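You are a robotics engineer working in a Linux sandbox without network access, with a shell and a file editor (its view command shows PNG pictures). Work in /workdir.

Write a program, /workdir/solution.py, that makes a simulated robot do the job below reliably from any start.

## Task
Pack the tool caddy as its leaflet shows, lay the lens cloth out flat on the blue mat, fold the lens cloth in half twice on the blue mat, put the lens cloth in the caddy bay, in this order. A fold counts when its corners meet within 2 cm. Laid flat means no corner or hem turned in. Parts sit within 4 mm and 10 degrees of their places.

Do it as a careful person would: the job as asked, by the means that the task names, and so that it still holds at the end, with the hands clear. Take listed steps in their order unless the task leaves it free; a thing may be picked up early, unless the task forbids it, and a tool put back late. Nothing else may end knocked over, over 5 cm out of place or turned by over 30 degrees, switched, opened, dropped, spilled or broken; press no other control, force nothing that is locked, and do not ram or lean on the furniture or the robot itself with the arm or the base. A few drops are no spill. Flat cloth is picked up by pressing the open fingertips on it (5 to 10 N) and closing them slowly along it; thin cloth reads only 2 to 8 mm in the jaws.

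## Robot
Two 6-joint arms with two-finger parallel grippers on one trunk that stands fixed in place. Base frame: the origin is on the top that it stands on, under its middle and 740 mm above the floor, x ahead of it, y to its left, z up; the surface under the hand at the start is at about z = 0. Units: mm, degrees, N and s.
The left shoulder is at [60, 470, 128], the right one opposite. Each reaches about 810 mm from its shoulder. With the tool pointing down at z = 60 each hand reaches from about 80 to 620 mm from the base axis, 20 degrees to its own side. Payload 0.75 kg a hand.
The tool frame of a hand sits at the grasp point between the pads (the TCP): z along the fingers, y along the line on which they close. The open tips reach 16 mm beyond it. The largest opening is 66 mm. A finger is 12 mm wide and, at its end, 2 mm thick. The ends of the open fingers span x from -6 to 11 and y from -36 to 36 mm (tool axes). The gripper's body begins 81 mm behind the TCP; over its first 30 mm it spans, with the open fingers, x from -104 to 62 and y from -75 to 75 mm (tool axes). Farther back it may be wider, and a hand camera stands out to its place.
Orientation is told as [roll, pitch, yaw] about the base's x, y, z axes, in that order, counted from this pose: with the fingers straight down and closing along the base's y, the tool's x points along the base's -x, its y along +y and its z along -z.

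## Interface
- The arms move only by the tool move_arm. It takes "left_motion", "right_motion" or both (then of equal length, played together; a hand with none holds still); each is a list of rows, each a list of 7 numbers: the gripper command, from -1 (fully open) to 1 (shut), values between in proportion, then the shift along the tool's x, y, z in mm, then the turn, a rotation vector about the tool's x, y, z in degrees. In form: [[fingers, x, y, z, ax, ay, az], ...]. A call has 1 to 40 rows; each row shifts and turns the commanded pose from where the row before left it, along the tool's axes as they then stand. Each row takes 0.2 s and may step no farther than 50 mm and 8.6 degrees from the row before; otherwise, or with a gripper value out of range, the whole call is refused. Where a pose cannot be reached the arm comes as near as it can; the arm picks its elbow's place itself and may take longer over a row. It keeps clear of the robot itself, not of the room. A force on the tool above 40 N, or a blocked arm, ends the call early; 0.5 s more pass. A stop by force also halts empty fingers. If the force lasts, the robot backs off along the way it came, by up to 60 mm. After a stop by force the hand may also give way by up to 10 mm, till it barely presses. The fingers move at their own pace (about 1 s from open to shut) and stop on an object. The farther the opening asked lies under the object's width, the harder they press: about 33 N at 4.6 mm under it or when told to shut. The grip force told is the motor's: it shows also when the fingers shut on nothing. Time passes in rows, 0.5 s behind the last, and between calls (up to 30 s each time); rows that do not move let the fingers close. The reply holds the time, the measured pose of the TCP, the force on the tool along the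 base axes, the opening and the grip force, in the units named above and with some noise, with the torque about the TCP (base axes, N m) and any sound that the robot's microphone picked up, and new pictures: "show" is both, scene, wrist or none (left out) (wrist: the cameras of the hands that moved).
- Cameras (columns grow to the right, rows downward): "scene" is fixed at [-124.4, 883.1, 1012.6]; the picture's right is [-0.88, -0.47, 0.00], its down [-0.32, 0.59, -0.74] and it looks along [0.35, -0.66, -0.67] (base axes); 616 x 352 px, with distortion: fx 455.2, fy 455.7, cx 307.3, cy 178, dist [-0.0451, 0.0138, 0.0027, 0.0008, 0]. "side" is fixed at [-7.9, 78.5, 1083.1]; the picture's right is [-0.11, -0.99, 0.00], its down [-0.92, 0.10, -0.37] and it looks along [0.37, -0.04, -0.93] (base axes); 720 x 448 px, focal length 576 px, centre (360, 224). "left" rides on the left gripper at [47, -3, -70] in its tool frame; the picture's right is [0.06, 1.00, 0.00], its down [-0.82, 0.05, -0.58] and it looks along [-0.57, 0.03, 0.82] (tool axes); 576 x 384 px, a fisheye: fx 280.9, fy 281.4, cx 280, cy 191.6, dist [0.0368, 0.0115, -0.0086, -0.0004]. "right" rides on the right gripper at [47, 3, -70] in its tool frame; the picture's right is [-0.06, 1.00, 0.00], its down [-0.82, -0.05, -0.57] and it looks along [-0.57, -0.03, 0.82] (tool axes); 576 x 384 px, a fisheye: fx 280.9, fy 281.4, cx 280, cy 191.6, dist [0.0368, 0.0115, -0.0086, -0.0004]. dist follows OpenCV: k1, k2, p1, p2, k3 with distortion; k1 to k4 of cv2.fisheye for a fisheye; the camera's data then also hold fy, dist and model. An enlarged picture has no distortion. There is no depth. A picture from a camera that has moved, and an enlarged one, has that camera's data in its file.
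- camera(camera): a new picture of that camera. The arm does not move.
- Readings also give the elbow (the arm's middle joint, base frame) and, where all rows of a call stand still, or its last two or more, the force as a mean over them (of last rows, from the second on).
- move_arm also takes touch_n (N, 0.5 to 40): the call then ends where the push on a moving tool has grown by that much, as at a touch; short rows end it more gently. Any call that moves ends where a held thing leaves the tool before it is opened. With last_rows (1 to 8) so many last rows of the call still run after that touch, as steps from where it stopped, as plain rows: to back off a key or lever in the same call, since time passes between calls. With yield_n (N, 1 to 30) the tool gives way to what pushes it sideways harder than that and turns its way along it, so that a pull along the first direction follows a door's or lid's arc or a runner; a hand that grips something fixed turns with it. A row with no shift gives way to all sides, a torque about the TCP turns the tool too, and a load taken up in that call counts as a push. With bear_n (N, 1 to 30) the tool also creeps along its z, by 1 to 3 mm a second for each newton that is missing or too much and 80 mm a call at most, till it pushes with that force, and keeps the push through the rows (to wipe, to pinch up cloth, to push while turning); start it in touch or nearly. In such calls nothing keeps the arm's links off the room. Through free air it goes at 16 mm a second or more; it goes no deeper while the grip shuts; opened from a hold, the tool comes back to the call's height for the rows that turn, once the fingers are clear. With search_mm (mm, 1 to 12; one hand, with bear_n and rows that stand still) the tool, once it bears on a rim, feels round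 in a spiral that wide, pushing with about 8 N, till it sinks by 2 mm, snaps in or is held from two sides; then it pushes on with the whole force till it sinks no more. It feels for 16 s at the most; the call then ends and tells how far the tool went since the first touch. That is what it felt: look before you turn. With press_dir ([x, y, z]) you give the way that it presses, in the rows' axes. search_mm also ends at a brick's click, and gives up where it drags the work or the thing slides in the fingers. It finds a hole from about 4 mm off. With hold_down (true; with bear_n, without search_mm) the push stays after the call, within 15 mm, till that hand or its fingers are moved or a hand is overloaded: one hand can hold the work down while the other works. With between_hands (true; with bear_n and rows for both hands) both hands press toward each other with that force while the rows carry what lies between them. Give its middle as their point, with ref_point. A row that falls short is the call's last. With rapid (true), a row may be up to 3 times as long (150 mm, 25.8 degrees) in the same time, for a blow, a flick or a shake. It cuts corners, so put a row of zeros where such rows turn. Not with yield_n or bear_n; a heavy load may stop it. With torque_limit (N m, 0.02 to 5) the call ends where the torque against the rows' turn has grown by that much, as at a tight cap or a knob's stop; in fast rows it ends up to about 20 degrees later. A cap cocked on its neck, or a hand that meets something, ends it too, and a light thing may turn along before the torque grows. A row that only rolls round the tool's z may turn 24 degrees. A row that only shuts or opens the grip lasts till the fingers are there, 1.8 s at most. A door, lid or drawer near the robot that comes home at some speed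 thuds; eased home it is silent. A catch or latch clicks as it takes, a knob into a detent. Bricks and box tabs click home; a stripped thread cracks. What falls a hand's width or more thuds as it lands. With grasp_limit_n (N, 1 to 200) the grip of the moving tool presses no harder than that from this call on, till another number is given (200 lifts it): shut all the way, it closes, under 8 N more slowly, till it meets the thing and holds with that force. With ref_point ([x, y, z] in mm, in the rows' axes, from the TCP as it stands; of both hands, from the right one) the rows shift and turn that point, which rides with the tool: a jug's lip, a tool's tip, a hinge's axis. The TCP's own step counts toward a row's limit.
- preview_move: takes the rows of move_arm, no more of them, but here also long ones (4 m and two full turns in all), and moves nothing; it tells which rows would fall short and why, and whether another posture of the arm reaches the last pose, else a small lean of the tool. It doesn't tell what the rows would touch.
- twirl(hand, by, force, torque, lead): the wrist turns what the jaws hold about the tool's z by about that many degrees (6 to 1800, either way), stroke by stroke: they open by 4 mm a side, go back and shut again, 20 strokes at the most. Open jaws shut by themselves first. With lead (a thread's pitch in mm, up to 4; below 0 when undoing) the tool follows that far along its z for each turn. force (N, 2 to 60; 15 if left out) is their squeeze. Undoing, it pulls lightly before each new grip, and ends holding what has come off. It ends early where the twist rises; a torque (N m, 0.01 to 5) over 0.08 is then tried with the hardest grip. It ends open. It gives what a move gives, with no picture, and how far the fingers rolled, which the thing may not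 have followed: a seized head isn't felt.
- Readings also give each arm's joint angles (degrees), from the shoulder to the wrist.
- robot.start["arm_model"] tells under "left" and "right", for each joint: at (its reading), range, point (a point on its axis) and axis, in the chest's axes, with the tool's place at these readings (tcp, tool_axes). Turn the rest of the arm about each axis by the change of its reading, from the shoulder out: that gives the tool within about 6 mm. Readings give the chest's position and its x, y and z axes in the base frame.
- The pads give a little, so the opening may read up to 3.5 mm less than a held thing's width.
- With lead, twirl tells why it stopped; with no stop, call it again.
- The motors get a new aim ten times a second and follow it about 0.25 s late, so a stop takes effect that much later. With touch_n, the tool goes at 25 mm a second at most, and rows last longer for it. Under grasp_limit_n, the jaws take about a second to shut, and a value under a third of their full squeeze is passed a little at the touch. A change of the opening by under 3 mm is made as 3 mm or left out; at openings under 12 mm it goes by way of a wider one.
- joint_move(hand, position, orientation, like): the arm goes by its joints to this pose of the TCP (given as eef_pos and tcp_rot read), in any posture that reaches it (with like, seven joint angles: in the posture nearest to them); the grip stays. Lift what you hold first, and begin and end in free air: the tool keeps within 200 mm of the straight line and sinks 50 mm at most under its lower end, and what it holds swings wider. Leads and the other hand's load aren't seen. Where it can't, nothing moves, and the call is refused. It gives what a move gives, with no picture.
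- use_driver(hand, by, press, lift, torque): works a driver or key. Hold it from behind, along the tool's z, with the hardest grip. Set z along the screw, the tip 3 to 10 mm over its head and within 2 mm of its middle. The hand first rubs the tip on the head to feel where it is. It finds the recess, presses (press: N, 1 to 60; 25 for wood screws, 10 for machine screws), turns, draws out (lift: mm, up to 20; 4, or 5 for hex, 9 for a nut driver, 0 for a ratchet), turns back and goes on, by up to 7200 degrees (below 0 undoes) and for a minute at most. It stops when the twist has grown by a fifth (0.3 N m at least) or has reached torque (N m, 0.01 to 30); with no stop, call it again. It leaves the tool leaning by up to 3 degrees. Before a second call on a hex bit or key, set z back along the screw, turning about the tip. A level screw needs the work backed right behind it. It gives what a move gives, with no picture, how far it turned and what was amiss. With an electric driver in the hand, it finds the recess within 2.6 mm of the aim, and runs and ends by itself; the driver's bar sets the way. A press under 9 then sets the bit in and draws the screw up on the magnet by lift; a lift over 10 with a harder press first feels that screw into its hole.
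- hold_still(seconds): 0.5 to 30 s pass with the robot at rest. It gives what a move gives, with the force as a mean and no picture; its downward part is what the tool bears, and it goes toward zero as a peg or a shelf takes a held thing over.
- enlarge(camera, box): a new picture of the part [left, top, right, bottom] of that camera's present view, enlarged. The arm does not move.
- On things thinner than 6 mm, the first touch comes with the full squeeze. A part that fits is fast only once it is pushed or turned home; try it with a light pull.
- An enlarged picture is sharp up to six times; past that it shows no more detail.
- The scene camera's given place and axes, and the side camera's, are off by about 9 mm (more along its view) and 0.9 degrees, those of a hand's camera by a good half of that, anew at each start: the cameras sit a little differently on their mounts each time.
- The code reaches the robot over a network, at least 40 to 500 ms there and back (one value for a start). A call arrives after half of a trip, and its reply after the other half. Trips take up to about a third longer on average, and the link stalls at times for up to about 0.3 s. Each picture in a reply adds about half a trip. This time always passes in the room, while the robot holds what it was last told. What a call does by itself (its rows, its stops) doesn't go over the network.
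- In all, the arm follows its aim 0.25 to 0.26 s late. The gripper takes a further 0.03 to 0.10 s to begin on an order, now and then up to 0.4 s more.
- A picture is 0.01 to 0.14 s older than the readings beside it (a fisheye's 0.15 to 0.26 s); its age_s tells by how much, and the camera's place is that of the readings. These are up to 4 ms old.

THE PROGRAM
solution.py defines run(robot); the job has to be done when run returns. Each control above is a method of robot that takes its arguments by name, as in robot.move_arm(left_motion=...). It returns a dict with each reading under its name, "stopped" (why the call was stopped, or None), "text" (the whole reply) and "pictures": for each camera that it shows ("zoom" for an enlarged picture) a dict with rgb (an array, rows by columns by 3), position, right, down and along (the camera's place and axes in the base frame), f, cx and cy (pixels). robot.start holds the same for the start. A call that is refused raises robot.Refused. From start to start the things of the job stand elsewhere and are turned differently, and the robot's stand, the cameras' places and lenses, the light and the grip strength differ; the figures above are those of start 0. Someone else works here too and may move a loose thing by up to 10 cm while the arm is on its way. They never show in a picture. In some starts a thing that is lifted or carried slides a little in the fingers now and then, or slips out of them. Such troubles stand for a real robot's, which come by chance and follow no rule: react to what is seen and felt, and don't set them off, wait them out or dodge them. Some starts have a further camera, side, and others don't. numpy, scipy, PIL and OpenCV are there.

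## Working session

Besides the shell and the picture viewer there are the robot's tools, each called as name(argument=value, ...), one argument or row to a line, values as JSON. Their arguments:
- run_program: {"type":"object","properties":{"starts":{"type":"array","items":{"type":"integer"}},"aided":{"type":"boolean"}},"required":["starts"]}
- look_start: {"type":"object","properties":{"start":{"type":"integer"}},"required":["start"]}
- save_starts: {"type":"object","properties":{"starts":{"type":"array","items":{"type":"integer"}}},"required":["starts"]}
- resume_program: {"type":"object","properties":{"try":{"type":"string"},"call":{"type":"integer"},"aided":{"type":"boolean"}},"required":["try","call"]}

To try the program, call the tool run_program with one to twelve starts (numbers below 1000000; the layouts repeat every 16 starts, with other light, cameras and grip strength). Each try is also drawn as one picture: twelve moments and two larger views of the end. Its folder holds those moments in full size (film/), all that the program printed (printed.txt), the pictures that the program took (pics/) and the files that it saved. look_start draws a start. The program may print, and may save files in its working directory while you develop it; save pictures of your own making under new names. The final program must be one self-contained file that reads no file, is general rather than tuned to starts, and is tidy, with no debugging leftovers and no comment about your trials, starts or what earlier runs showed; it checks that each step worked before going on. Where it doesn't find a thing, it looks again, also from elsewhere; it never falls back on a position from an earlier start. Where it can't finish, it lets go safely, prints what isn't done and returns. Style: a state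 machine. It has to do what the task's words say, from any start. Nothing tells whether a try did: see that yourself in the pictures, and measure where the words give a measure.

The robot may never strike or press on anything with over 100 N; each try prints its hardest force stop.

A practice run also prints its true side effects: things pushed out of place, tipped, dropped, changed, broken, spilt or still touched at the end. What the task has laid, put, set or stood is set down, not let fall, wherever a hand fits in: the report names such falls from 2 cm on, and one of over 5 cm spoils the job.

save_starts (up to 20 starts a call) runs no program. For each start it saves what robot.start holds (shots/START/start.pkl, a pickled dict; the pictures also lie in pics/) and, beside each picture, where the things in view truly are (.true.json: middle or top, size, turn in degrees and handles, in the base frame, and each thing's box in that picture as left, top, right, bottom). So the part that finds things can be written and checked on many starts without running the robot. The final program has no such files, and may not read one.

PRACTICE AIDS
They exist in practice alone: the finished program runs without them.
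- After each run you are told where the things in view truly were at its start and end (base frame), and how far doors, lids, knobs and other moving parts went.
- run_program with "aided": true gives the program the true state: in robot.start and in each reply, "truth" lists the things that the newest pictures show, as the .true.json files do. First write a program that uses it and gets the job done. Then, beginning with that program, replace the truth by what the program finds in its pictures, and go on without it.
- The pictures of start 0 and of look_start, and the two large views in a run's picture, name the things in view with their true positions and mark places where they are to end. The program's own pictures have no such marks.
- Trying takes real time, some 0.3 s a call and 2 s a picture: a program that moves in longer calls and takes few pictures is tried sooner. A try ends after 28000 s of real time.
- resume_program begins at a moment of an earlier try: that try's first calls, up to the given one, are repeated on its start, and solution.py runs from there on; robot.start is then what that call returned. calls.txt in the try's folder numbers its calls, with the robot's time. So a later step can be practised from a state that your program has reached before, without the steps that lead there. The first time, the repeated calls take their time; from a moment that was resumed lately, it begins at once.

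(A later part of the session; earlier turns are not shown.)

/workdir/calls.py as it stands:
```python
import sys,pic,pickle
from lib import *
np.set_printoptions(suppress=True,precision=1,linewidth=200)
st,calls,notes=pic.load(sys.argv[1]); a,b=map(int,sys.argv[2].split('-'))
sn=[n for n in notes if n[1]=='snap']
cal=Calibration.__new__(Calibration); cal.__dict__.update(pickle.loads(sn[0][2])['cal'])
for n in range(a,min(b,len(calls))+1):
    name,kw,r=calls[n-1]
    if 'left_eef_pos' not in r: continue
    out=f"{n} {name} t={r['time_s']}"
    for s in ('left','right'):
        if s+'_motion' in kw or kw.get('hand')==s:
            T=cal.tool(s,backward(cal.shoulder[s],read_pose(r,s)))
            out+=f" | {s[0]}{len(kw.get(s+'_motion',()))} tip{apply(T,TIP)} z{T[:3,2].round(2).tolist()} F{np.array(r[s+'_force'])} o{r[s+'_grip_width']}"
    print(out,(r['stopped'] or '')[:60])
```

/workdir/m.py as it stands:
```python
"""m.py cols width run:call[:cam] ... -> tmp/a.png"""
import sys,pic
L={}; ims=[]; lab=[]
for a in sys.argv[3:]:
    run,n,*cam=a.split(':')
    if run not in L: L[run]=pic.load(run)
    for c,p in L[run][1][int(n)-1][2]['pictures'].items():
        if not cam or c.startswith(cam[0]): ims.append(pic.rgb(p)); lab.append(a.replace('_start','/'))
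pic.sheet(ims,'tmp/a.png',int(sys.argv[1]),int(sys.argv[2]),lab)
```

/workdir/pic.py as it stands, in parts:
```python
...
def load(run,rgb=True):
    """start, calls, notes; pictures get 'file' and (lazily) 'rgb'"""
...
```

```bash
cd /workdir && for s in 60 61; do echo "=== $s"; grep -v why runs/039_start$s/say.txt | grep -v "seen\|caddy (" | cut -c1-150 | awk -v p="$([ $s = 60 ] && echo 'red spool' || echo 'solder pump')" '$0~p{f=1} f' | head -64; done
```

```text
=== 60
[42] choose red spool at [ 531.4 -312.2    0.2] yaw 15 lean 0 open 48 t=143 cpu=0.2
[43] approach red spool at [ 527.8 -312.7   -0.2] yaw 15 lean 0 open 48 t=147 cpu=0.3
[44]     settle True [ 0.8  0.6 -0.4] [-0.  -0.   0.3]
[45] take red spool  t=152 cpu=0.0
[45] feel red spool  t=152 cpu=0.0
[46]     held in_hand [ 0.8  0.  23.7] [ 0. -0. -1.] open 30.7 off [15.  14.6 29.6]
[46] carry red spool  t=156 cpu=0.1
[47]     held in_hand [ 0.8  0.  23.7] [ 0. -0. -1.] open 30.7 off [-0.4 -1.6 15.7]
[50]     settle True [-0.2 -0.  -0.4] [-0.   0.   0.2]
[50] align red spool off [-0.2 -0.  15.2] F [ 0.9  0.7 -0.9] t=162 cpu=0.1
[51] insert red spool off [-0.7 -0.5  6.8] F [0.71 0.82 1.84] t=164 cpu=0.0
[52] sink red spool off [-1.3 -0.8  0.3] F [1.38 1.68 2.35] t=166 cpu=0.0
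[55] release red spool  t=172 cpu=0.1
[55] choose tip cleaner at [ 235.  -411.7    0.1] yaw 15 lean 0 open 54 t=172 cpu=0.2
[56] approach tip cleaner at [ 234.3 -411.2   -0.3] yaw 15 lean 0 open 54 t=175 cpu=0.3
[57]     settle True [-0.6  0.1  0.8] [0.  0.1 0.4]
[58] take tip cleaner  t=181 cpu=0.0
[58] feel tip cleaner  t=181 cpu=0.0
[59]     held in_hand [ 0.4  0.1 21.8] [-0.01  0.   -1.  ] open 36.5 off [12.5 15.  92.6]
[59] carry tip cleaner  t=187 cpu=0.2
[60]     held in_hand [ 0.4  0.1 21.8] [-0.01  0.   -1.  ] open 36.5 off [-0.5 -1.5 14.6]
[62]     settle True [0.  0.1 0.1] [-0.   0.2 -0.2]
[62] align tip cleaner off [ 0.1  0.1 15.7] F [ 2.6  1.7 -1.4] t=193 cpu=0.1
[63] insert tip cleaner off [-0.5 -0.6  5.4] F [0.48 1.12 1.61] t=195 cpu=0.0
[64] sink tip cleaner off [-0.7 -1.  -0.5] F [-0.24  0.43  2.33] t=197 cpu=0.0
[67] release tip cleaner  t=203 cpu=0.1
[67] choose solder spool at [ 412.9 -326.9    0.8] yaw 15 lean 0 open 56 t=203 cpu=0.2
[68] approach solder spool at [ 411.2 -328.4    0.5] yaw 15 lean 0 open 56 t=206 cpu=0.3
[70]     settle True [-0.5  0.   0.1] [-0.1 -0.1  0. ]
[71] take solder spool  t=213 cpu=0.1
[71] feel solder spool  t=213 cpu=0.0
[72]     held in_hand [-0.2 -0.1 22.4] [ 0. -0. -1.] open 38.6 off [14.2 16.4 49.5]
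[72] carry solder spool  t=218 cpu=0.3
[73]     held in_hand [-0.2 -0.1 22.4] [ 0. -0. -1.] open 38.6 off [-0.2  1.1 15.1]
[75]     settle True [ 0.2  0.1 -1.4] [ 0.   0.1 -0.1]
[75] align solder spool off [ 0.2  0.1 14.2] F [ 0.8  2.3 -1.4] t=223 cpu=0.1
[76] insert solder spool off [ 0.2 -0.4  4.5] F [1.09 1.08 1.25] t=225 cpu=0.0
[77] sink solder spool off [-0.3 -0.9 -0.9] F [0.78 0.95 3.88] t=227 cpu=0.0
[80] release solder spool  t=232 cpu=0.1
[80] choose flux bottle at [ 260.  -347.2    0.8] yaw 30 lean 0 open 44 t=232 cpu=0.2
[81] approach flux bottle at [ 260.4 -347.3    0.8] yaw 30 lean 0 open 44 t=236 cpu=0.2
[83]     settle True [0.5 0.6 0.2] [-0.1  0.   0. ]
[84] take flux bottle  t=243 cpu=0.0
[84] feel flux bottle  t=243 cpu=0.0
[85]     held in_hand [ 1.4  0.  32.4] [ 0.01 -0.   -1.  ] open 26.4 off [14.9 13.5 31.8]
[85] carry flux bottle  t=246 cpu=0.1
[86]     held in_hand [ 1.4  0.  32.4] [ 0.01 -0.   -1.  ] open 26.4 off [ 0.  -0.4 15. ]
[86]     settle True [-0.1 -0.2 -0.6] [-0.2 -0.   0.2]
[86] align flux bottle off [ 0.  -0.4 15. ] F [-1.  -1.4 -1.2] t=249 cpu=0.1
[87] insert flux bottle off [0.4 0.2 7.3] F [0.96 0.7  2.11] t=251 cpu=0.0
[88] sink flux bottle off [0.4 0.  1.8] F [0.16 0.63 8.95] t=253 cpu=0.0
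[91] release flux bottle  t=259 cpu=0.1
[91] choose right battery at [ 476.1 -428.7    0.4] yaw 93 lean 0 open 42 t=259 cpu=0.1
[92] approach right battery at [ 471.6 -428.2   -0.1] yaw 93 lean 0 open 42 t=265 cpu=0.1
[93]     settle True [ 0.9 -0.1  1.1] [ 0.   0.1 -0.2]
[94] take right battery  t=270 cpu=0.0
[94] feel right battery  t=270 cpu=0.0
[95]     held in_hand [ 0.4 -0.2 32.8] [-0.01 -0.   -1.  ] open 25.0 off [-2.3 19.6 48.9]
[95] carry right battery  t=276 cpu=0.3
[96]     held in_hand [ 0.4 -0.2 32.8] [-0.01 -0.   -1.  ] open 25.0 off [-0.8 -0.5 16.1]
[97]     settle True [-0.4 -0.3  0.5] [0.1 0.1 0.1]
[97] align right battery off [-0.4 -0.2 16.1] F [-1.6  0.5 -1.1] t=280 cpu=0.1
[98] insert right battery off [-0.4 -0.1  6.8] F [-0.08 -0.17  1.19] t=282 cpu=0.0
[99] sink right battery off [-0.3 -0.1  0.5] F [0.82 0.6  2.09] t=284 cpu=0.0
=== 61
[151] choose solder pump at [ 312.1 -392.6    0.2] yaw 13 lean 0 open 37 t=441 cpu=0.0
[152] approach solder pump at [ 310.9 -392.9   -0. ] yaw 13 lean 0 open 37 t=446 cpu=0.1
[154]     settle True [ 0.5 -0.8  0.2] [-0.   0.2 -0. ]
[155] take solder pump  t=454 cpu=0.1
[155] feel solder pump  t=454 cpu=0.0
[156]     caddy None bias [ 0.  0. -0.]
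[156]     held in_hand [ 1.3 -0.2 12. ] [ 0. -0. -1.] open 19.8 off [-1.3 20.5 48.1]
[156] carry solder pump  t=460 cpu=0.4
[157]     caddy None bias [ 0. -0.  0.]
[157]     held in_hand [ 1.3 -0.2 12. ] [ 0. -0. -1.] open 19.8 off [-0.3  0.5 16.6]
[161]     settle False [-0.2  0.3  0.2] [-0.1 -0.  -0.1]
[161] align solder pump off [-0.2  0.3 16.8] F [ 0.1 -1.8 -1.8] t=470 cpu=0.1
[162] insert solder pump off [0.3 1.5 9.1] F [0.06 0.73 4.49] t=472 cpu=0.0
[163] sink solder pump off [0.8 2.6 8.1] F [ 0.46 -0.27  4.4 ] t=474 cpu=0.0
[166] release solder pump  t=480 cpu=0.1
[171] press_home solder pump proud 4.5 t=496 cpu=0.0
[175] regrip solder pump  t=505 cpu=0.0
[175] feel solder pump  t=505 cpu=0.0
[176]     caddy None bias [-0. -0.  0.]
[176]     held in_hand [-0.6  0.3 15.5] [ 0.03 -0.   -1.  ] open 19.8 off [-0.7 20.3 31.6]
[176] carry solder pump  t=508 cpu=0.1
[177]     caddy None bias [-0.  0.  0.]
[177]     held in_hand [-0.6  0.3 15.5] [ 0.03 -0.   -1.  ] open 19.8 off [-0.3 -0.2 16.6]
[177]     settle True [-0.3 -0.2 -0. ] [-0.  -0.  -0.1]
[177] align solder pump off [-0.3 -0.2 16.6] F [-0.4 -2.  -0.6] t=510 cpu=0.1
[178] insert solder pump off [0.  0.9 7.3] F [0.82 1.3  2.14] t=513 cpu=0.0
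[179] sink solder pump off [0.2 1.4 5.1] F [0.78 0.71 4.34] t=514 cpu=0.0
[182]     caddy None bias [-0.  0.  0.]
[182] release solder pump  t=520 cpu=0.1
[187] press_home solder pump proud 4.4 t=537 cpu=0.0
[191] regrip solder pump  t=546 cpu=0.0
[191] feel solder pump  t=546 cpu=0.0
[192]     caddy None bias [0. 0. 0.]
[192]     held in_hand [-0.2  0.2 16.4] [ 0.05 -0.   -1.  ] open 19.8 off [-3.1 21.3 32.7]
[192] carry solder pump  t=548 cpu=0.1
[193]     caddy None bias [0. 0. 0.]
[193]     held in_hand [-0.2  0.2 16.4] [ 0.05 -0.   -1.  ] open 19.8 off [ 0.3  0.  16.7]
[193]     settle True [0.3 0.  0.1] [-0.1 -0.  -0.1]
[193] align solder pump off [ 0.3  0.  16.7] F [ 0.3 -0.2 -1.7] t=551 cpu=0.1
[194] insert solder pump off [0.3 0.8 6.9] F [0.79 0.92 2.53] t=553 cpu=0.0
[195] sink solder pump off [0.4 1.4 4.7] F [ 0.36 -0.16  4.47] t=555 cpu=0.0
[198] release solder pump  t=561 cpu=0.1
[203] press_home solder pump proud 4.3 t=579 cpu=0.0
[207] regrip solder pump  t=588 cpu=0.0
[207] feel solder pump  t=588 cpu=0.0
[208]     caddy None bias [0. 0. 0.]
[208]     held in_hand [-0.3  0.2 16.9] [ 0.07  0.   -1.  ] open 19.8 off [ 0.5 21.3 33.9]
[208] carry solder pump  t=591 cpu=0.1
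[209]     caddy None bias [0. 0. 0.]
[209]     held in_hand [-0.3  0.2 16.9] [ 0.07  0.   -1.  ] open 19.8 off [ 0.9  0.1 14.5]
[213]     settle False [ 0.  -0.3 -0.8] [0.  0.  0.2]
[213] align solder pump off [ 0.1 -0.3 14.8] F [-1.  -0.9 -1.7] t=600 cpu=0.1
[214] insert solder pump off [0.6 0.2 7.8] F [0.67 1.06 1.98] t=602 cpu=0.0
[215] sink solder pump off [1.  0.7 4.2] F [ 0.05 -0.38  4.39] t=604 cpu=0.0
[218] release solder pump  t=610 cpu=0.1
[223] press_home solder pump proud 4.3 t=627 cpu=0.0
[227] regrip solder pump  t=636 cpu=0.0
[227] feel solder pump  t=636 cpu=0.0
[228]     caddy None bias [-0.  0.  0.]
[228]     held in_hand [-1.4  0.3 16.6] [ 0.09 -0.   -1.  ] open 19.8 off [-0.5 19.1 32.3]
[228] carry solder pump  t=638 cpu=0.1
[229]     caddy None bias [0. 0. 0.]
[229]     held in_hand [-1.4  0.3 16.6] [ 0.09 -0.   -1.  ] open 19.8 off [ 0.   0.4 16. ]
[229]     settle True [-0.1  0.4 -0.6] [-0.2  0.  -0.1]
```

```bash
cd /workdir && grep -v why runs/039_start60/say.txt | grep -v "seen" | cut -c1-150 | awk '/choose left battery/{f=1} f' | head -36; python3 - <<'E'
import pic
from lib import *
np.set_printoptions(suppress=True,precision=1,linewidth=200)
st,calls,notes=pic.load('039_start60')
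def T(n,name):
    r=calls[n-1][2]
    return [ (t['name'],t.get('middle'),t.get('turn')) for t in r.get('truth',[]) if name in t['name']]
print(calls[54][2]['truth'][0])
for n in range(40,130):
    x=T(n,'red')+T(n,'batter')
    if x and (n in(47,55,67,80,91) or n>99): print(n,[(a[-9:],b,c) for a,b,c in x])
E
```

```text
[102] choose left battery at [ 503.3 -361.1    0.2] yaw 103 lean 0 open 42 t=289 cpu=0.1
[103] approach left battery at [ 502.7 -361.5   -0.5] yaw 104 lean 0 open 42 t=294 cpu=0.1
[104]     settle True [ 0.3 -0.1 -0.2] [0.1 0.1 0.5]
[105] take left battery  t=299 cpu=0.0
[105] feel left battery  t=299 cpu=0.0
[106]     caddy (131, 0.86, array([-0.8, -0.7, -0.3, -0.1,  0.1, -0. ])) bias [0.3 0.2 0.2]
[106]     held in_hand [ 0.6 -0.2 31. ] [-0.01  0.   -1.  ] open 25.2 off [ 0.7 20.1 48.7]
[106] carry left battery  t=305 cpu=0.3
[107]     caddy (133, 0.96, array([-0.2, -0.4, -0.3, -0.1,  0. , -0. ])) bias [0.1 0.2 0.2]
[107]     held in_hand [ 0.6 -0.2 31. ] [-0.01  0.   -1.  ] open 25.0 off [ 1.   6.8 25.3]
[111]     settle False [0.5 6.  9.4] [-0.8  1.7 -0.1]
[112]     caddy (132, 0.95, array([-0.2, -0.2, -0. , -0. ,  0. , -0. ])) bias [ 0.1  0.1 -0. ]
[112]     held in_hand [ 0.6 -0.2 31. ] [-0.01  0.   -1.  ] open 25.0 off [ 0.9  6.9 24.7]
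[116]     settle False [0.4 5.  9.1] [-0.8  1.5 -0. ]
[117]     caddy (134, 0.96, array([-0.2, -0.2,  0.1, -0. ,  0. ,  0. ])) bias [ 0.1  0.1 -0.1]
[117]     held in_hand [ 0.6 -0.2 31. ] [-0.01  0.   -1.  ] open 25.0 off [ 0.9  6.1 24.5]
[121]     settle False [0.5 2.9 5. ] [-0.6  1.   0.1]
[121] align left battery off [ 0.9  3.6 20.6] F [ 3.6  9.2 10.2] t=329 cpu=0.2
[124]     caddy (131, 0.96, array([ 0.2, -0.5, -0.2, -0. , -0. , -0. ])) bias [-0.2  0.3  0.1]
[124]     held in_hand [ 0.6 -0.2 31. ] [-0.01  0.   -1.  ] open 25.0 off [ 1.3  2.5 11. ]
[126] insert left battery off [-4.8  2.7  8.2] F [-0.47  3.77 16.69] t=341 cpu=0.1
[128] sink left battery off [-5.7  3.7 -4.3] F [ 1.24  5.94 11.81] t=345 cpu=0.0
[131]     caddy (213, 0.98, array([-0.5,  0.5, -0.2, -0. ,  0. ,  0.3])) bias [ 0.1 -0.1  0.1]
[131] release left battery  t=351 cpu=0.1
[131] lost left battery  t=351 cpu=0.0
[131] choose left battery  t=351 cpu=0.0
[145] survey None  t=412 cpu=4.0
[159] survey None  t=475 cpu=4.1
[173] survey None  t=538 cpu=3.9
[187] survey None  t=601 cpu=3.9
[201] survey None  t=664 cpu=4.0
[215] survey None  t=726 cpu=3.9
[229] survey None  t=790 cpu=3.8
[229] FAILED a part for the caddy cannot be found
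[231] >> find
[234]   overview area 0.446 in view 0.99 | true 175,-475,1 191,-586,1 427,-538,1 410,-460,1 open 0.42 top 40
{'name': 'solder pump', 'centre': [542.0, -578.0, 11.0], 'size': [140.0, 21.0, 21.0], 'yaw': 16.0, 'tilt': 0, 'foot_top_z': [0.0, 21.0]}
47 [('r battery', None, None), ('r battery', None, None)]
55 [('r battery', None, None), ('r battery', None, None)]
67 [('r battery', None, None), ('r battery', None, None)]
80 [('r battery', None, None), ('r battery', None, None)]
91 [('r battery', None, None), ('r battery', None, None)]
100 [('r battery', None, None), ('r battery', None, None)]
101 [('r battery', None, None), ('r battery', None, None)]
102 [('r battery', None, None), ('r battery', None, None)]
103 [('r battery', None, None), ('r battery', None, None)]
104 [('r battery', None, None), ('r battery', None, None)]
105 [('r battery', None, None), ('r battery', None, None)]
106 [('r battery', None, None), ('r battery', None, None)]
107 [('r battery', None, None), ('r battery', None, None)]
108 [('r battery', None, None), ('r battery', None, None)]
109 [('r battery', None, None), ('r battery', None, None)]
110 [('r battery', None, None), ('r battery', None, None)]
111 [('r battery', None, None), ('r battery', None, None)]
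112 [('r battery', None, None), ('r battery', None, None)]
113 [('r battery', None, None), ('r battery', None, None)]
114 [('r battery', None, None), ('r battery', None, None)]
115 [('r battery', None, None), ('r battery', None, None)]
116 [('r battery', None, None), ('r battery', None, None)]
117 [('r battery', None, None), ('r battery', None, None)]
118 [('r battery', None, None), ('r battery', None, None)]
119 [('r battery', None, None), ('r battery', None, None)]
120 [('r battery', None, None), ('r battery', None, None)]
121 [('r battery', None, None), ('r battery', None, None)]
122 [('r battery', None, None), ('r battery', None, None)]
123 [('r battery', None, None), ('r battery', None, None)]
124 [('r battery', None, None), ('r battery', None, None)]
125 [('r battery', None, None), ('r battery', None, None)]
126 [('r battery', None, None), ('r battery', None, None)]
127 [('r battery', None, None), ('r battery', None, None)]
128 [('r battery', None, None), ('r battery', None, None)]
129 [('r battery', None, None), ('r battery', None, None)]
```

```bash
cd /workdir && python3 m.py 3 1500 039_start61:155 039_start61:156 039_start61:157 039_start61:166 039_start58:119 039_start58:127
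```

```text
(no output)
```

View /workdir/tmp/a.png

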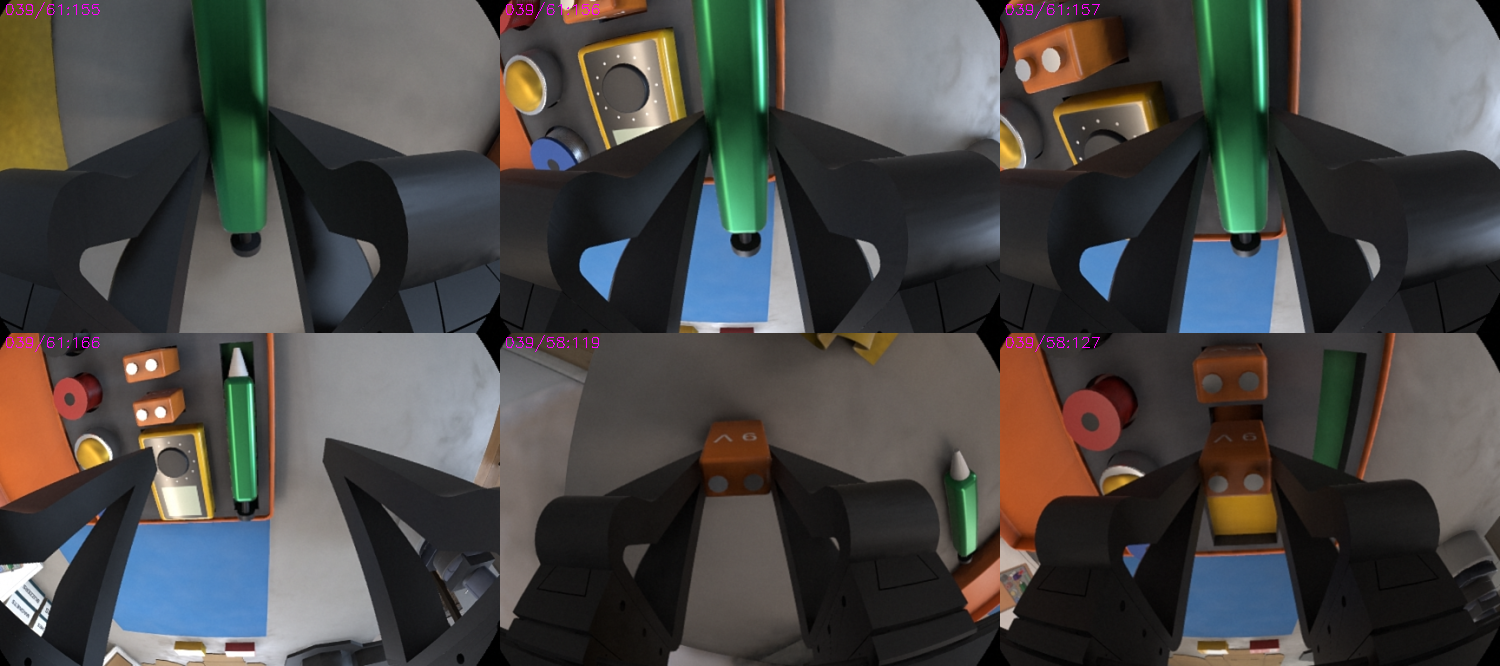

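```bash
cd /workdir && cat > tv2.py <<'E'
"""tv2.py RUN name A-B : truth of a part over calls"""
import sys,pic
st,calls,notes=pic.load(sys.argv[1]); a,b=map(int,sys.argv[3].split('-')); last=None
for n in range(a,min(b,len(calls))+1):
    x=[(t['centre'],t.get('yaw'),t.get('tilt')) for t in calls[n-1][2].get('truth',[]) if sys.argv[2] in t['name']]
    s=' '.join('%d,%d,%d y%s t%s'%(*c,y,t) for c,y,t in x)
    if x and s!=last: print(n,s); last=s
E
python3 tv2.py 039_start61 pump 150-170; python3 tv2.py 039_start61 caddy 1-170|head; echo; python3 tv2.py 039_start60 batter 100-131; python3 tv2.py 039_start60 red 44-131;python3 tv2.py 039_start60 caddy 1-131|head; python3 calls.py 039_start60 106-111; python3 tv2.py 039_start58 batter 117-157
```

```text
150 306,-391,11 y-167.0 t0
155 306,-392,11 y-167.0 t0
156 237,-96,70 y-90.0 t1
157 238,-116,39 y-90.0 t0
162 239,-115,32 y-90.0 t0
163 239,-114,31 y-90.0 t1
164 239,-114,26 y-90.0 t5
168 240,-114,26 y-90.0 t4
169 239,-112,26 y-90.0 t5
170 240,-112,27 y-90.0 t5

100 293,-182,36 y-90.0 t0 501,-354,24 y104.0 t0
106 293,-182,36 y-90.0 t0 295,-139,71 y89.0 t26
107 294,-182,36 y-89.0 t0 295,-154,49 y90.0 t29
108 294,-182,36 y-89.0 t0 295,-153,48 y89.0 t30
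109 294,-182,36 y-89.0 t0 295,-153,49 y89.0 t31
110 294,-182,36 y-89.0 t0 295,-154,49 y90.0 t30
111 294,-182,36 y-90.0 t0 295,-154,49 y89.0 t30
113 294,-182,36 y-90.0 t1 295,-154,49 y89.0 t30
115 294,-182,36 y-90.0 t2 295,-154,49 y89.0 t30
116 294,-183,36 y-90.0 t2 295,-155,49 y90.0 t29
118 294,-183,36 y-90.0 t2 295,-155,48 y90.0 t28
119 294,-183,36 y-90.0 t2 294,-156,49 y90.0 t26
120 294,-182,36 y-90.0 t0 294,-155,48 y90.0 t27
121 294,-182,36 y-90.0 t0 294,-155,48 y90.0 t26
122 294,-182,36 y-90.0 t0 295,-153,47 y90.0 t27
125 294,-184,37 y-90.0 t11 297,-155,48 y90.0 t34
126 294,-184,37 y-90.0 t9 290,-153,48 y90.0 t40
127 294,-183,37 y-90.0 t7 290,-151,46 y91.0 t48
128 294,-185,37 y-90.0 t12 289,-151,41 y91.0 t69
129 294,-181,36 y-87.0 t0 288,-149,33 y-164.0 t90
130 294,-181,36 y-87.0 t0 288,-149,33 y-163.0 t90
106 move_arm t=305.2 | r23 tip[ 298.6 -135.1   84.8] z[-0.0, 0.01, -1.0] F[2.1 2.8 0.6] o25.2 
107 move_arm t=307.9 | r10 tip[ 298.8 -149.1   61.3] z[0.01, 0.03, -1.0] F[ 2.4  5.3 11.6] o25.0 
108 move_arm t=309.7 | r5 tip[ 299.1 -147.9   60.6] z[0.01, 0.04, -1.0] F[ 0.9  5.7 11. ] o25.0 
109 move_arm t=311.4 | r5 tip[ 299.1 -148.1   60.7] z[0.01, 0.04, -1.0] F[ 2.4  5.4 10.4] o25.0 
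110 move_arm t=313.0 | r5 tip[ 298.9 -148.2   60.6] z[0.01, 0.04, -1.0] F[1.8 6.9 9.9] o25.0 
111 move_arm t=314.7 | r5 tip[ 298.7 -148.9   60.9] z[0.01, 0.03, -1.0] F[0.9 5.3 6.8] o25.0 
117 294,-231,36 y-90.0 t0 504,-570,24 y35.0 t0
119 294,-231,36 y-90.0 t0 504,-571,24 y34.0 t0
120 294,-231,36 y-90.0 t0 294,-181,86 y90.0 t0
121 294,-231,36 y-90.0 t0 295,-201,54 y90.0 t1
122 294,-231,36 y-90.0 t0 294,-198,52 y90.0 t4
123 294,-231,36 y-90.0 t0 295,-199,52 y90.0 t3
125 294,-231,36 y-90.0 t0 294,-197,52 y90.0 t7
126 294,-231,36 y-90.0 t0 294,-197,53 y90.0 t7
128 294,-231,36 y-90.0 t0 294,-195,54 y90.0 t11
129 294,-231,36 y-90.0 t0 294,-196,47 y90.0 t11
130 294,-231,36 y-90.0 t0 295,-195,47 y90.0 t11
131 294,-231,36 y-90.0 t0 295,-194,47 y90.0 t11
133 294,-231,36 y-90.0 t0 294,-195,55 y90.0 t11
134 294,-231,36 y-90.0 t0 293,-197,53 y90.0 t11
135 294,-231,36 y-90.0 t0 294,-196,47 y90.0 t11
136 294,-231,36 y-90.0 t0 293,-196,49 y90.0 t11
138 294,-231,36 y-90.0 t0 295,-195,48 y90.0 t11
139 294,-231,36 y-90.0 t0 293,-194,49 y90.0 t11
140 294,-231,36 y-90.0 t0 292,-196,49 y90.0 t11
141 294,-231,36 y-90.0 t0 293,-198,47 y90.0 t11
142 294,-231,36 y-90.0 t0 294,-197,47 y90.0 t11
143 294,-231,36 y-90.0 t0 295,-196,47 y90.0 t12
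145 294,-231,36 y-90.0 t0 294,-197,59 y90.0 t12
146 294,-231,36 y-90.0 t0 293,-198,56 y90.0 t10
148 294,-231,36 y-90.0 t0 294,-198,56 y90.0 t10
149 294,-231,36 y-90.0 t0 293,-197,56 y90.0 t10
150 294,-231,36 y-90.0 t0 294,-197,57 y90.0 t10
151 294,-231,36 y-90.0 t0 293,-198,49 y90.0 t10
152 294,-231,36 y-90.0 t0 294,-196,48 y90.0 t6
153 294,-231,36 y-90.0 t0 295,-195,47 y90.0 t7
155 294,-234,37 y-90.0 t11 295,-210,40 y90.0 t34Traceback (most recent call last):
  File "/workdir/tv2.py", line 5, in <module>
    x=[(t['centre'],t.get('yaw'),t.get('tilt')) for t in calls[n-1][2].get('truth',[]) if sys.argv[2] in t['name']]
        ~^^^^^^^^^^
KeyError: 'centre'
Traceback (most recent call last):
  File "/workdir/tv2.py", line 5, in <module>
    x=[(t['centre'],t.get('yaw'),t.get('tilt')) for t in calls[n-1][2].get('truth',[]) if sys.argv[2] in t['name']]
        ~^^^^^^^^^^
KeyError: 'centre'
```

```bash
cd /workdir && python3 m.py 3 1500 039_start60:105 039_start60:106 039_start60:107 039_start60:131 039_start61:152 039_start61:153
```

```text
(no output)
```

View /workdir/tmp/a.png

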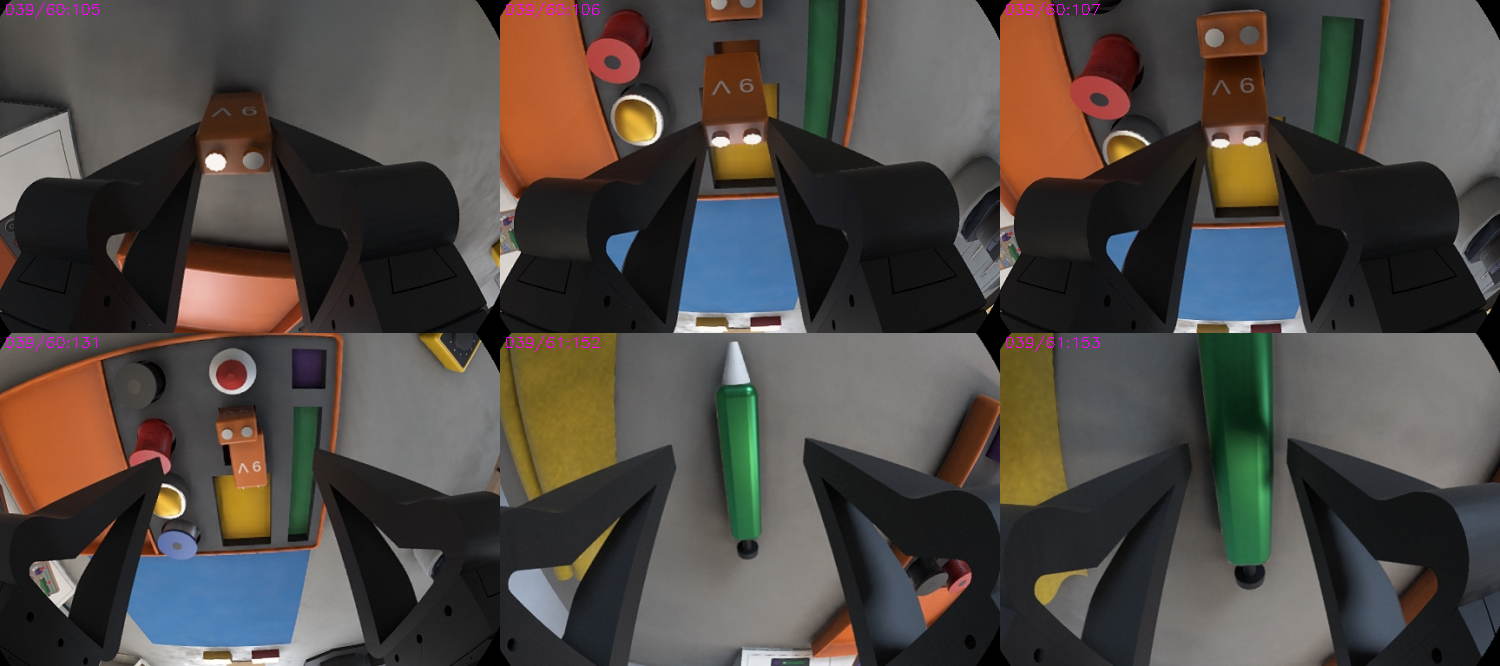

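```bash
cd /workdir && cat off.py pic.py dev/log.py | head -120; python3 - <<'E'
import pic
st,calls,notes=pic.load('039_start60')
seen={}
for c in calls[:130]:
    for t in c[2].get('truth',[]): seen[t['name']]=t
for t in seen.values(): print({k:v for k,v in t.items() if k!='box'}) if 'cloth' not in t['name'] and ('spool' in t['name'] or 'bottle' in t['name'] or 'caddy' in t['name'] or 'tip' in t['name']) else print(t['name'])
E
```

```text
"""offline: restore the program's state at a logged cloth state"""
import pic,pickle,numpy as np,solution as S
from solution import *
class Stop(Exception): pass
class Bot:
    Refused=Stop
    def __init__(s,r): s.start=r; s.calls=[]
    def __getattr__(s,n): raise Stop(n)
def states(run,name):
    st,calls,notes=L=pic.load(run)
    return L,[(n[0],notes[i+1][2]) for i,n in enumerate(notes) if n[1]=='state' and n[2]==name]
def picture(w,calls,n,side=None):
    r=calls[n-1][2]; side=side or next(iter(r['pictures'])); pic.rgb(r['pictures'][side]); a=getattr(w,side); a.read(r); return a.picture(r)
def at(L,n,snap):
    r=L[1][n-1][2]; b=Bot(r); S.LOG['robot']=b; S.LOG['f']=open('tmp/off.txt','w'); S.FROM='x'
    w=S.restore(b,pickle.loads(snap)); S.begin=lambda r:w
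    return S.setup(b)
import sys,glob,pickle,os,cv2,numpy as np
def load(run,rgb=True):
    """start, calls, notes; pictures get 'file' and (lazily) 'rgb'"""
    d=run if os.path.isdir(run) else 'runs/'+run
    st,calls,notes=pickle.load(open(d+'/log.pkl','rb'))
    files={}
    for f in sorted(glob.glob(d+'/pics/*.png'),key=lambda f:int(os.path.basename(f).split('_')[0])):
        n,cam=os.path.basename(f)[:-4].split('_',1); files.setdefault(cam,[]).append(f)
    need={}
    for c in calls:
        for cam,p in c[2]['pictures'].items(): need.setdefault(cam,[]).append(p)
    for cam,ps in need.items():
        for p,f in zip(ps,files[cam][-len(ps):]): p['file']=f
    return st,calls,notes
def rgb(p):
    if not isinstance(p['rgb'],np.ndarray): p['rgb']=cv2.imread(p['file'])[...,::-1].copy()
    return p['rgb']
def sheet(ims,out,cols,width,labels=None):
    cell=width//cols; rs=[cv2.resize(i,(cell,int(i.shape[0]*cell/i.shape[1])),interpolation=cv2.INTER_AREA if cell<i.shape[1] else cv2.INTER_CUBIC) for i in ims]
    rows=[]
    for k in range(0,len(rs),cols):
        h=max(i.shape[0] for i in rs[k:k+cols]); row=np.zeros((h,cell*cols,3),np.uint8)
        for j,i in enumerate(rs[k:k+cols]):
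            row[:i.shape[0],j*cell:(j+1)*cell]=i
            if labels: cv2.putText(row,str(labels[k+j]),(j*cell+4,14),0,0.5,(255,0,255),1)
        rows.append(row)
    cv2.imwrite(out,np.vstack(rows)[...,::-1])
if __name__=='__main__':   # pic.py run cols width sel...   sel: N | A-B | cam:A-B
    out='tmp/a.png'
    if os.path.exists(out): os.remove(out)
    st,calls,notes=load(sys.argv[1]); ims=[];lab=[]
    for s in sys.argv[4:]:
        cam,_,s=s.rpartition(':'); a,_,b=s.partition('-')
        for n in range(int(a),min(int(b or a),len(calls))+1):
            for c,p in calls[n-1][2]['pictures'].items():
                if not cam or c in cam.split(','): ims.append(rgb(p)); lab.append(f'{n} {c}')
    print(len(ims),'pictures'); sheet(ims,out,int(sys.argv[2]),int(sys.argv[3]),lab)
import pickle, time, base64, traceback
LOG={}
def say(*a):
    if 'f' not in LOG: LOG['f']=open('say.txt','w')
    print('[%d]'%len(LOG['robot'].calls),*a,file=LOG['f'],flush=True)
class Logged:
    def __init__(self, robot):
        self._robot=robot; self.start=robot.start; self.Refused=robot.Refused; self.calls=[]; self.notes=[]
    def __getattr__(self, name):
        def call(**kw):
            r=getattr(self._robot,name)(**kw)
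            slim=dict(r); slim['pictures']={k:{**v,'rgb':int(v['rgb'].sum())} for k,v in r.get('pictures',{}).items()}
            self.calls.append((name,kw,slim))
            if r.get('stopped') or 'out of reach' in r['text']: say('  call',name,'stopped:',(r['stopped'] or 'OUT OF REACH')[:90])
            return r
        return call
    def note(self,*a): self.notes.append((len(self.calls),)+a)
    def save(self):
        pickle.dump((dict(self.start),self.calls,self.notes),open('log.pkl','wb'))
def snapshot(body):
    return dict(room=(body.right_edge,), cal=body.calibration.__dict__, arms={a.side:(a.aim,a.grip,a.friction.__dict__) for a in (body.left,body.right)})
def restore(robot,snap):
    body=Workplace.__new__(Workplace); body.robot=robot; body.reply=robot.start
    body.calibration=Calibration.__new__(Calibration); body.calibration.__dict__.update(snap['cal'])
    body.left,body.right=(Arm(robot,body.calibration,s) for s in ('left','right'))
    for a in (body.left,body.right):
        a.aim,a.grip,f=snap['arms'][a.side]; a.friction.__dict__.update(f); a.lost=False
    body.locator=Locator(body.calibration)
    body.backdrop=[s.placed(body.caddy) for s in (LEAFLET,WALL)]; body.right_edge=body.caddy[1,3]-470
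    return body
def snap(body,tag=''):
    body.robot.note('snap',pickle.dumps(snapshot(body))); pass
def begin(robot):
    if 'SNAPS' in globals(): return restore(robot,pickle.loads(base64.b64decode(SNAPS[min(SNAPS,key=lambda t:abs(t-robot.start['time_s']))])))
    w=Workplace(robot); w.get_ready(); snap(w); return w
def shot(w,box=None,cam='side'):
    r=w.robot.enlarge(camera=cam,box=box) if box else w.robot.camera(camera=cam)
    c=truth(r,'lens cloth')
    if c: print(' [%d]'%len(w.robot.calls),' '.join('%d,%d,%d'%tuple(p) for p in c[0]['own_corners']),c[0]['lies_open'],int(c[0]['top_z']))
    return c[0] if c else None
def truth(reply,name):
    return [t for t in (reply.get('truth') or []) if t['name']==name]
def run(robot):
    np.set_printoptions(suppress=True,precision=2,linewidth=200)
    robot=LOG['robot']=Logged(robot)
    try: trial(robot)
    except Exception: say(traceback.format_exc()); print(traceback.format_exc()[-300:])
    finally: robot.save()
solder pump
{'name': 'tip pack', 'centre': [547.0, -420.0, 17.0], 'size': [28.0, 24.0, 34.0], 'yaw': 83.0, 'tilt': 0, 'foot_top_z': [0.0, 34.0]}
pocket multimeter
meter battery
{'name': 'flux bottle', 'centre': [294.0, -220.0, 51.0], 'size': [28.0, 28.0, 78.0], 'yaw': -122.0, 'tilt': 0, 'foot_top_z': [12.0, 90.0]}
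{'name': 'solder spool', 'centre': [362.0, -66.0, 27.0], 'size': [40.0, 40.0, 30.0], 'yaw': 97.0, 'tilt': 0, 'foot_top_z': [12.0, 42.0]}
{'name': 'tip cleaner', 'centre': [362.0, -118.0, 26.0], 'size': [38.0, 38.0, 28.0], 'yaw': 26.0, 'tilt': 0, 'foot_top_z': [12.0, 40.0]}
{'name': 'wire spool', 'centre': [362.0, -218.0, 29.0], 'size': [32.0, 32.0, 34.0], 'yaw': -93.0, 'tilt': 0, 'foot_top_z': [12.0, 46.0]}
lens cloth
blue mat
{'name': 'caddy bay', 'top': [482.0, -140.0, 7.0], 'size': [200.0, 164.0], 'yaw': -90.0}
brown mailer right back ear
brown mailer right wall top
brown mailer right outer wall
brown mailer right inner wall
relay box
{'name': 'tool caddy', 'centre': [392.0, -140.0, 14.0], 'size': [212.0, 356.0, 27.0], 'yaw': -90.0, 'tilt': 0, 'foot_top_z': [0.0, 27.0]}
diode box
```

```bash
cd /workdir && cat src/b_vision.py
```

```text
# ---------------------------------------------------------------- pictures

HUES = {"red": (338, 369), "orange": (9, 34), "yellow": (37, 68), "green": (90, 178),
        "blue": (195, 243), "purple": (250, 300)}


def sample(image, pixels):
    """Bilinear values of an image at an array of (column, row) places."""
    pixels = np.asarray(pixels, np.float32)
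    flat = pixels.reshape(-1, 2)
    width = 1024
    flat = np.vstack([flat, np.zeros((width - len(flat) % width, 2), np.float32)])
    values = cv2.remap(image, flat.reshape(-1, width, 2), None, cv2.INTER_LINEAR,
                       borderMode=cv2.BORDER_REPLICATE)
    values = values.reshape((-1,) + image.shape[2:])[:pixels.size // 2]
    return values.reshape(pixels.shape[:-1] + image.shape[2:])


def ramp(values, low, high):
    return np.clip((values - low) / (high - low), 0, 1).astype(np.float32)


class Picture:
    """A hand camera's picture with the hand's state when it was taken."""

    def __init__(self, data, side, joints, opening, tool, camera):
        self.side, self.joints, self.opening = side, joints, opening
        self.tool, self.camera = tool, camera
        self.focal = np.array([data["f"], data.get("fy", data["f"])])
        self.centre = np.array([data["cx"], data["cy"]])
        self.bend = np.r_[np.asarray(data["dist"], float)[3::-1], 1.0]
        self.size = np.array(data["rgb"].shape[1::-1])
        self.rgb = self._balanced(cv2.GaussianBlur(data["rgb"].astype(np.float32), (0, 0), 0.7))
        self.contrast = 16 * np.sqrt(self.rgb)
        self.hue, self.saturation, self.value = cv2.split(cv2.cvtColor(self.rgb, cv2.COLOR_RGB2HSV))

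    @staticmethod
    def _balanced(rgb):
        """Takes out the colour cast, so that the grey top comes out grey."""
        pixels = rgb[::4, ::4].reshape(-1, 3) + 1
        pixels = pixels[(pixels.min(1) > 45) & (pixels.max(1) < 240)]
        gain = np.ones(3, np.float32)
        for limit in (0.3, 0.15):
            shown = pixels * gain
            grey = pixels[shown.min(1) > (1 - limit) * shown.max(1)]
            if len(grey) > 200:
                gain = 1 / np.median(grey / grey.mean(1, keepdims=True), axis=0)
        return rgb * gain

    @cached_property
    def colours(self):
        """How surely each pixel has each colour, from 0 to 1."""
        vivid = ramp(self.saturation, 0.18, 0.32) * ramp(self.value, 18, 34)
        maps = {name: vivid * ramp((high - low) / 2 - np.abs(wrap(self.hue - (low + high) / 2)), -2, 2)
                for name, (low, high) in HUES.items()}
        maps["plain"] = 1 - ramp(self.saturation, 0.28, 0.42) * ramp(self.value, 18, 34)
        shade = self.value / self._ground(1 - vivid)
        maps["dark"] = ramp(shade, 0.76, 0.58) * maps["plain"]
        maps["light"] = ramp(shade, 1.05, 1.3) * maps["plain"]
        return maps

    def _ground(self, grey):
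        """Brightness that the bare top has about each pixel."""
        value, grey = self.value[::4, ::4], grey[::4, ::4]
        ground = np.quantile(value[grey >= np.median(grey)], 0.65)
        for _ in range(4):
            weight = 1e-3 + grey * (value > 0.72 * ground) * (value < 1.3 * ground)
            ground = blurred(weight * value, 8) / blurred(weight, 8)
        return cv2.resize(ground + 1, self.value.shape[::-1])

    def pixels(self, local):
        """Pixels of points given in the camera's axes."""
        radius = np.hypot(local[..., 0], local[..., 1]) + 1e-9
        angle = np.minimum(np.arctan2(radius, local[..., 2]), 1.5)
        stretch = angle * np.polyval(self.bend, angle ** 2) / radius
        return local[..., :2] * stretch[..., None] * self.focal + self.centre

    def project(self, points):
        return self.pixels(apply(inverse(self.camera), points))

    def on_plane(self, pixels, height):
        """Places at the given height that the pixels show."""
        offset = (np.asarray(pixels, float) - self.centre) / self.focal
        radius = np.linalg.norm(offset, axis=-1, keepdims=True) + 1e-9
        angle = radius.copy()
        for _ in range(4):
            angle = radius / np.polyval(self.bend, angle ** 2)
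        rays = np.concatenate([offset / radius * np.sin(angle), np.cos(angle)], -1)
        rays = rays @ self.camera[:3, :3].T
        eye = self.camera[:3, 3]
        return eye + rays * (height - eye[2]) / np.minimum(rays[..., 2:], -0.05)

    def within(self, pixels, border=4):
        inside = (pixels > border).all(-1) & (pixels < self.size - 1 - border).all(-1)
        return inside & (np.linalg.norm((pixels - self.centre) / self.focal, axis=-1) < 1.08)

    def shows(self, points, margin=2.5):
        """Whether points are in the picture and not behind the hand's own fingers."""
        points = np.asarray(points, float)
        seen = self.within(self.project(points))
        to_tool = inverse(self.tool)
        eye, local = apply(to_tool, self.camera[:3, 3]), apply(to_tool, points[seen])
        free = np.ones(len(local), bool)
        for sign in (-1, 1):
            flip, shift = np.array([1, sign, 1]), np.array([0, self.opening / 2, 0])
            for solid in FINGER:
                free &= ~solid.hides(eye * flip - shift, local * flip - shift, margin)
        seen[seen] = free
        return seen

    def find_edges(self, pixels, normals, reach):
        """Distance along each normal to the likeliest edge within reach, and its strength."""
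        offsets = span(reach + 1.5, 0.5)
        line = pixels[:, None] + offsets[:, None] * normals[:, None]
        along = 1.2 * normals[:, None, ::-1] * (-1, 1)
        profile = sum(sample(self.contrast, line + k * along) for k in (-1, 0, 1)) / 3
        slope = np.linalg.norm(profile[:, 4:] - profile[:, :-4], axis=2)
        before, here, after = slope[:, :-2], slope[:, 1:-1], slope[:, 2:]
        offsets = offsets[3:-3]
        merit = np.sqrt(here) * np.exp(-0.5 * (offsets / (0.7 * reach)) ** 2)
        merit *= (here > before) & (here >= after)
        pick = np.arange(len(pixels)), merit.argmax(1)
        curve = np.minimum(before[pick] - 2 * here[pick] + after[pick], -1e-6)
        fine = np.clip(0.25 * (before[pick] - after[pick]) / curve, -0.25, 0.25)
        return offsets[pick[1]] + fine, here[pick] * (merit[pick] > 0)


@dataclass
class Fit:
    pose: np.ndarray        # of the thing, with the camera where it is believed to be
    change: np.ndarray      # from the expected pose, in the thing's own axes
    spread: np.ndarray      # covariance of that change
    matches: int            # edge points that lie on the model
    share: float            # their share of the points that were in view


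def fit_edges(picture, edges, expected, spread, start=None, reaches=(6, 4, 3, 2, 2), masked=None):
    """Aligns a model with the edges in a picture, near the pose that is expected.

    edges(eye) gives the model's visible points and tangents in its own axes; masked(points)
    tells which base-frame points cannot be seen.
    """
    change = np.zeros(6) if start is None else step_between(expected, start)
    prior = np.linalg.inv(spread)
    to_camera = inverse(picture.camera) @ expected
    information, matches, share = prior, 0, 0.0
    for reach in reaches:
        local = to_camera @ step(change)
        points, tangents = edges(inverse(local)[:3, 3])
        pixels = picture.pixels(apply(local, points))
        seen = picture.within(pixels, reach + 2)
        if masked:
            seen &= ~masked(apply(picture.camera @ local, points))
        if seen.sum() < 8:
            break
        points, pixels = points[seen], pixels[seen]
        along = picture.pixels(apply(local, points + 0.2 * tangents[seen])) - pixels
        normals = unit(along[:, ::-1] * (-1, 1))
        offsets, strength = picture.find_edges(pixels, normals, reach)
        found = pixels + offsets[:, None] * normals
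        trust = ramp(strength, 4, 14)
        worth = trust * ramp(np.linalg.norm(along, axis=1), 0, 0.2)

        def misfit(six):
            return ((picture.pixels(apply(to_camera @ step(six), points)) - found) * normals).sum(1)

        errors = misfit(change)
        slopes = np.stack([(misfit(change + 0.01 * axis) - errors) / 0.01 for axis in np.eye(6)], 1)
        for scale in (reach / 2, reach / 3, reach / 4, reach / 5):
            weights = worth / (1 + (errors / scale) ** 2) / max(1.0, reach / 2.5) ** 2
            information = prior + slopes.T @ (slopes * weights[:, None])
            update = -np.linalg.solve(information, slopes.T @ (weights * errors) + prior @ change)
            change, errors = change + update, errors + slopes @ update
        matches = int(((np.abs(errors) < 0.4 * reach) & (trust > 0.3)).sum())
        share = matches / len(errors)
    return Fit(expected @ step(change), change, np.linalg.inv(information), matches, share)


def best_pose(picture, poses, marks):
    """The pose under which marked points best cover their maps, and its mean score.

    marks is a list of (points in the thing's axes, map of the picture, weight).
    """
    local = inverse(picture.camera) @ np.asarray(poses)
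    total = np.zeros(len(local))
    for points, image, weight in marks:
        if len(points):
            seen = points @ np.swapaxes(local[:, :3, :3], 1, 2) + local[:, None, :3, 3]
            total += weight * sample(image, picture.pixels(seen)).mean(1)
    best = int(total.argmax())
    return poses[best], total[best] / sum(max(weight, 0) for _, _, weight in marks)


def steps(sixes):
    """Poses of many shifts and rotation vectors."""
    poses = np.tile(np.eye(4), (len(sixes), 1, 1))
    poses[:, :3, :3] = Rotation.from_rotvec(sixes[:, 3:], degrees=True).as_matrix()
    poses[:, :3, 3] = sixes[:, :3]
    return poses


def search(picture, pose, spread, marks, count=1500, rounds=4):
    """Looks round a pose, as far as its covariance allows, for the best cover of the marks."""
    draws = np.random.default_rng(0).standard_normal((rounds, count, 6))
    draws[:, 0] = 0
    root = np.linalg.cholesky(spread)
    score = 0.0
    for number, draw in enumerate(draws):
        pose, score = best_pose(picture, pose @ steps(draw @ root.T * 0.45 ** number), marks)
    return pose, score


def blurred(image, pixels):
    return cv2.GaussianBlur(image, (0, 0), pixels)
```

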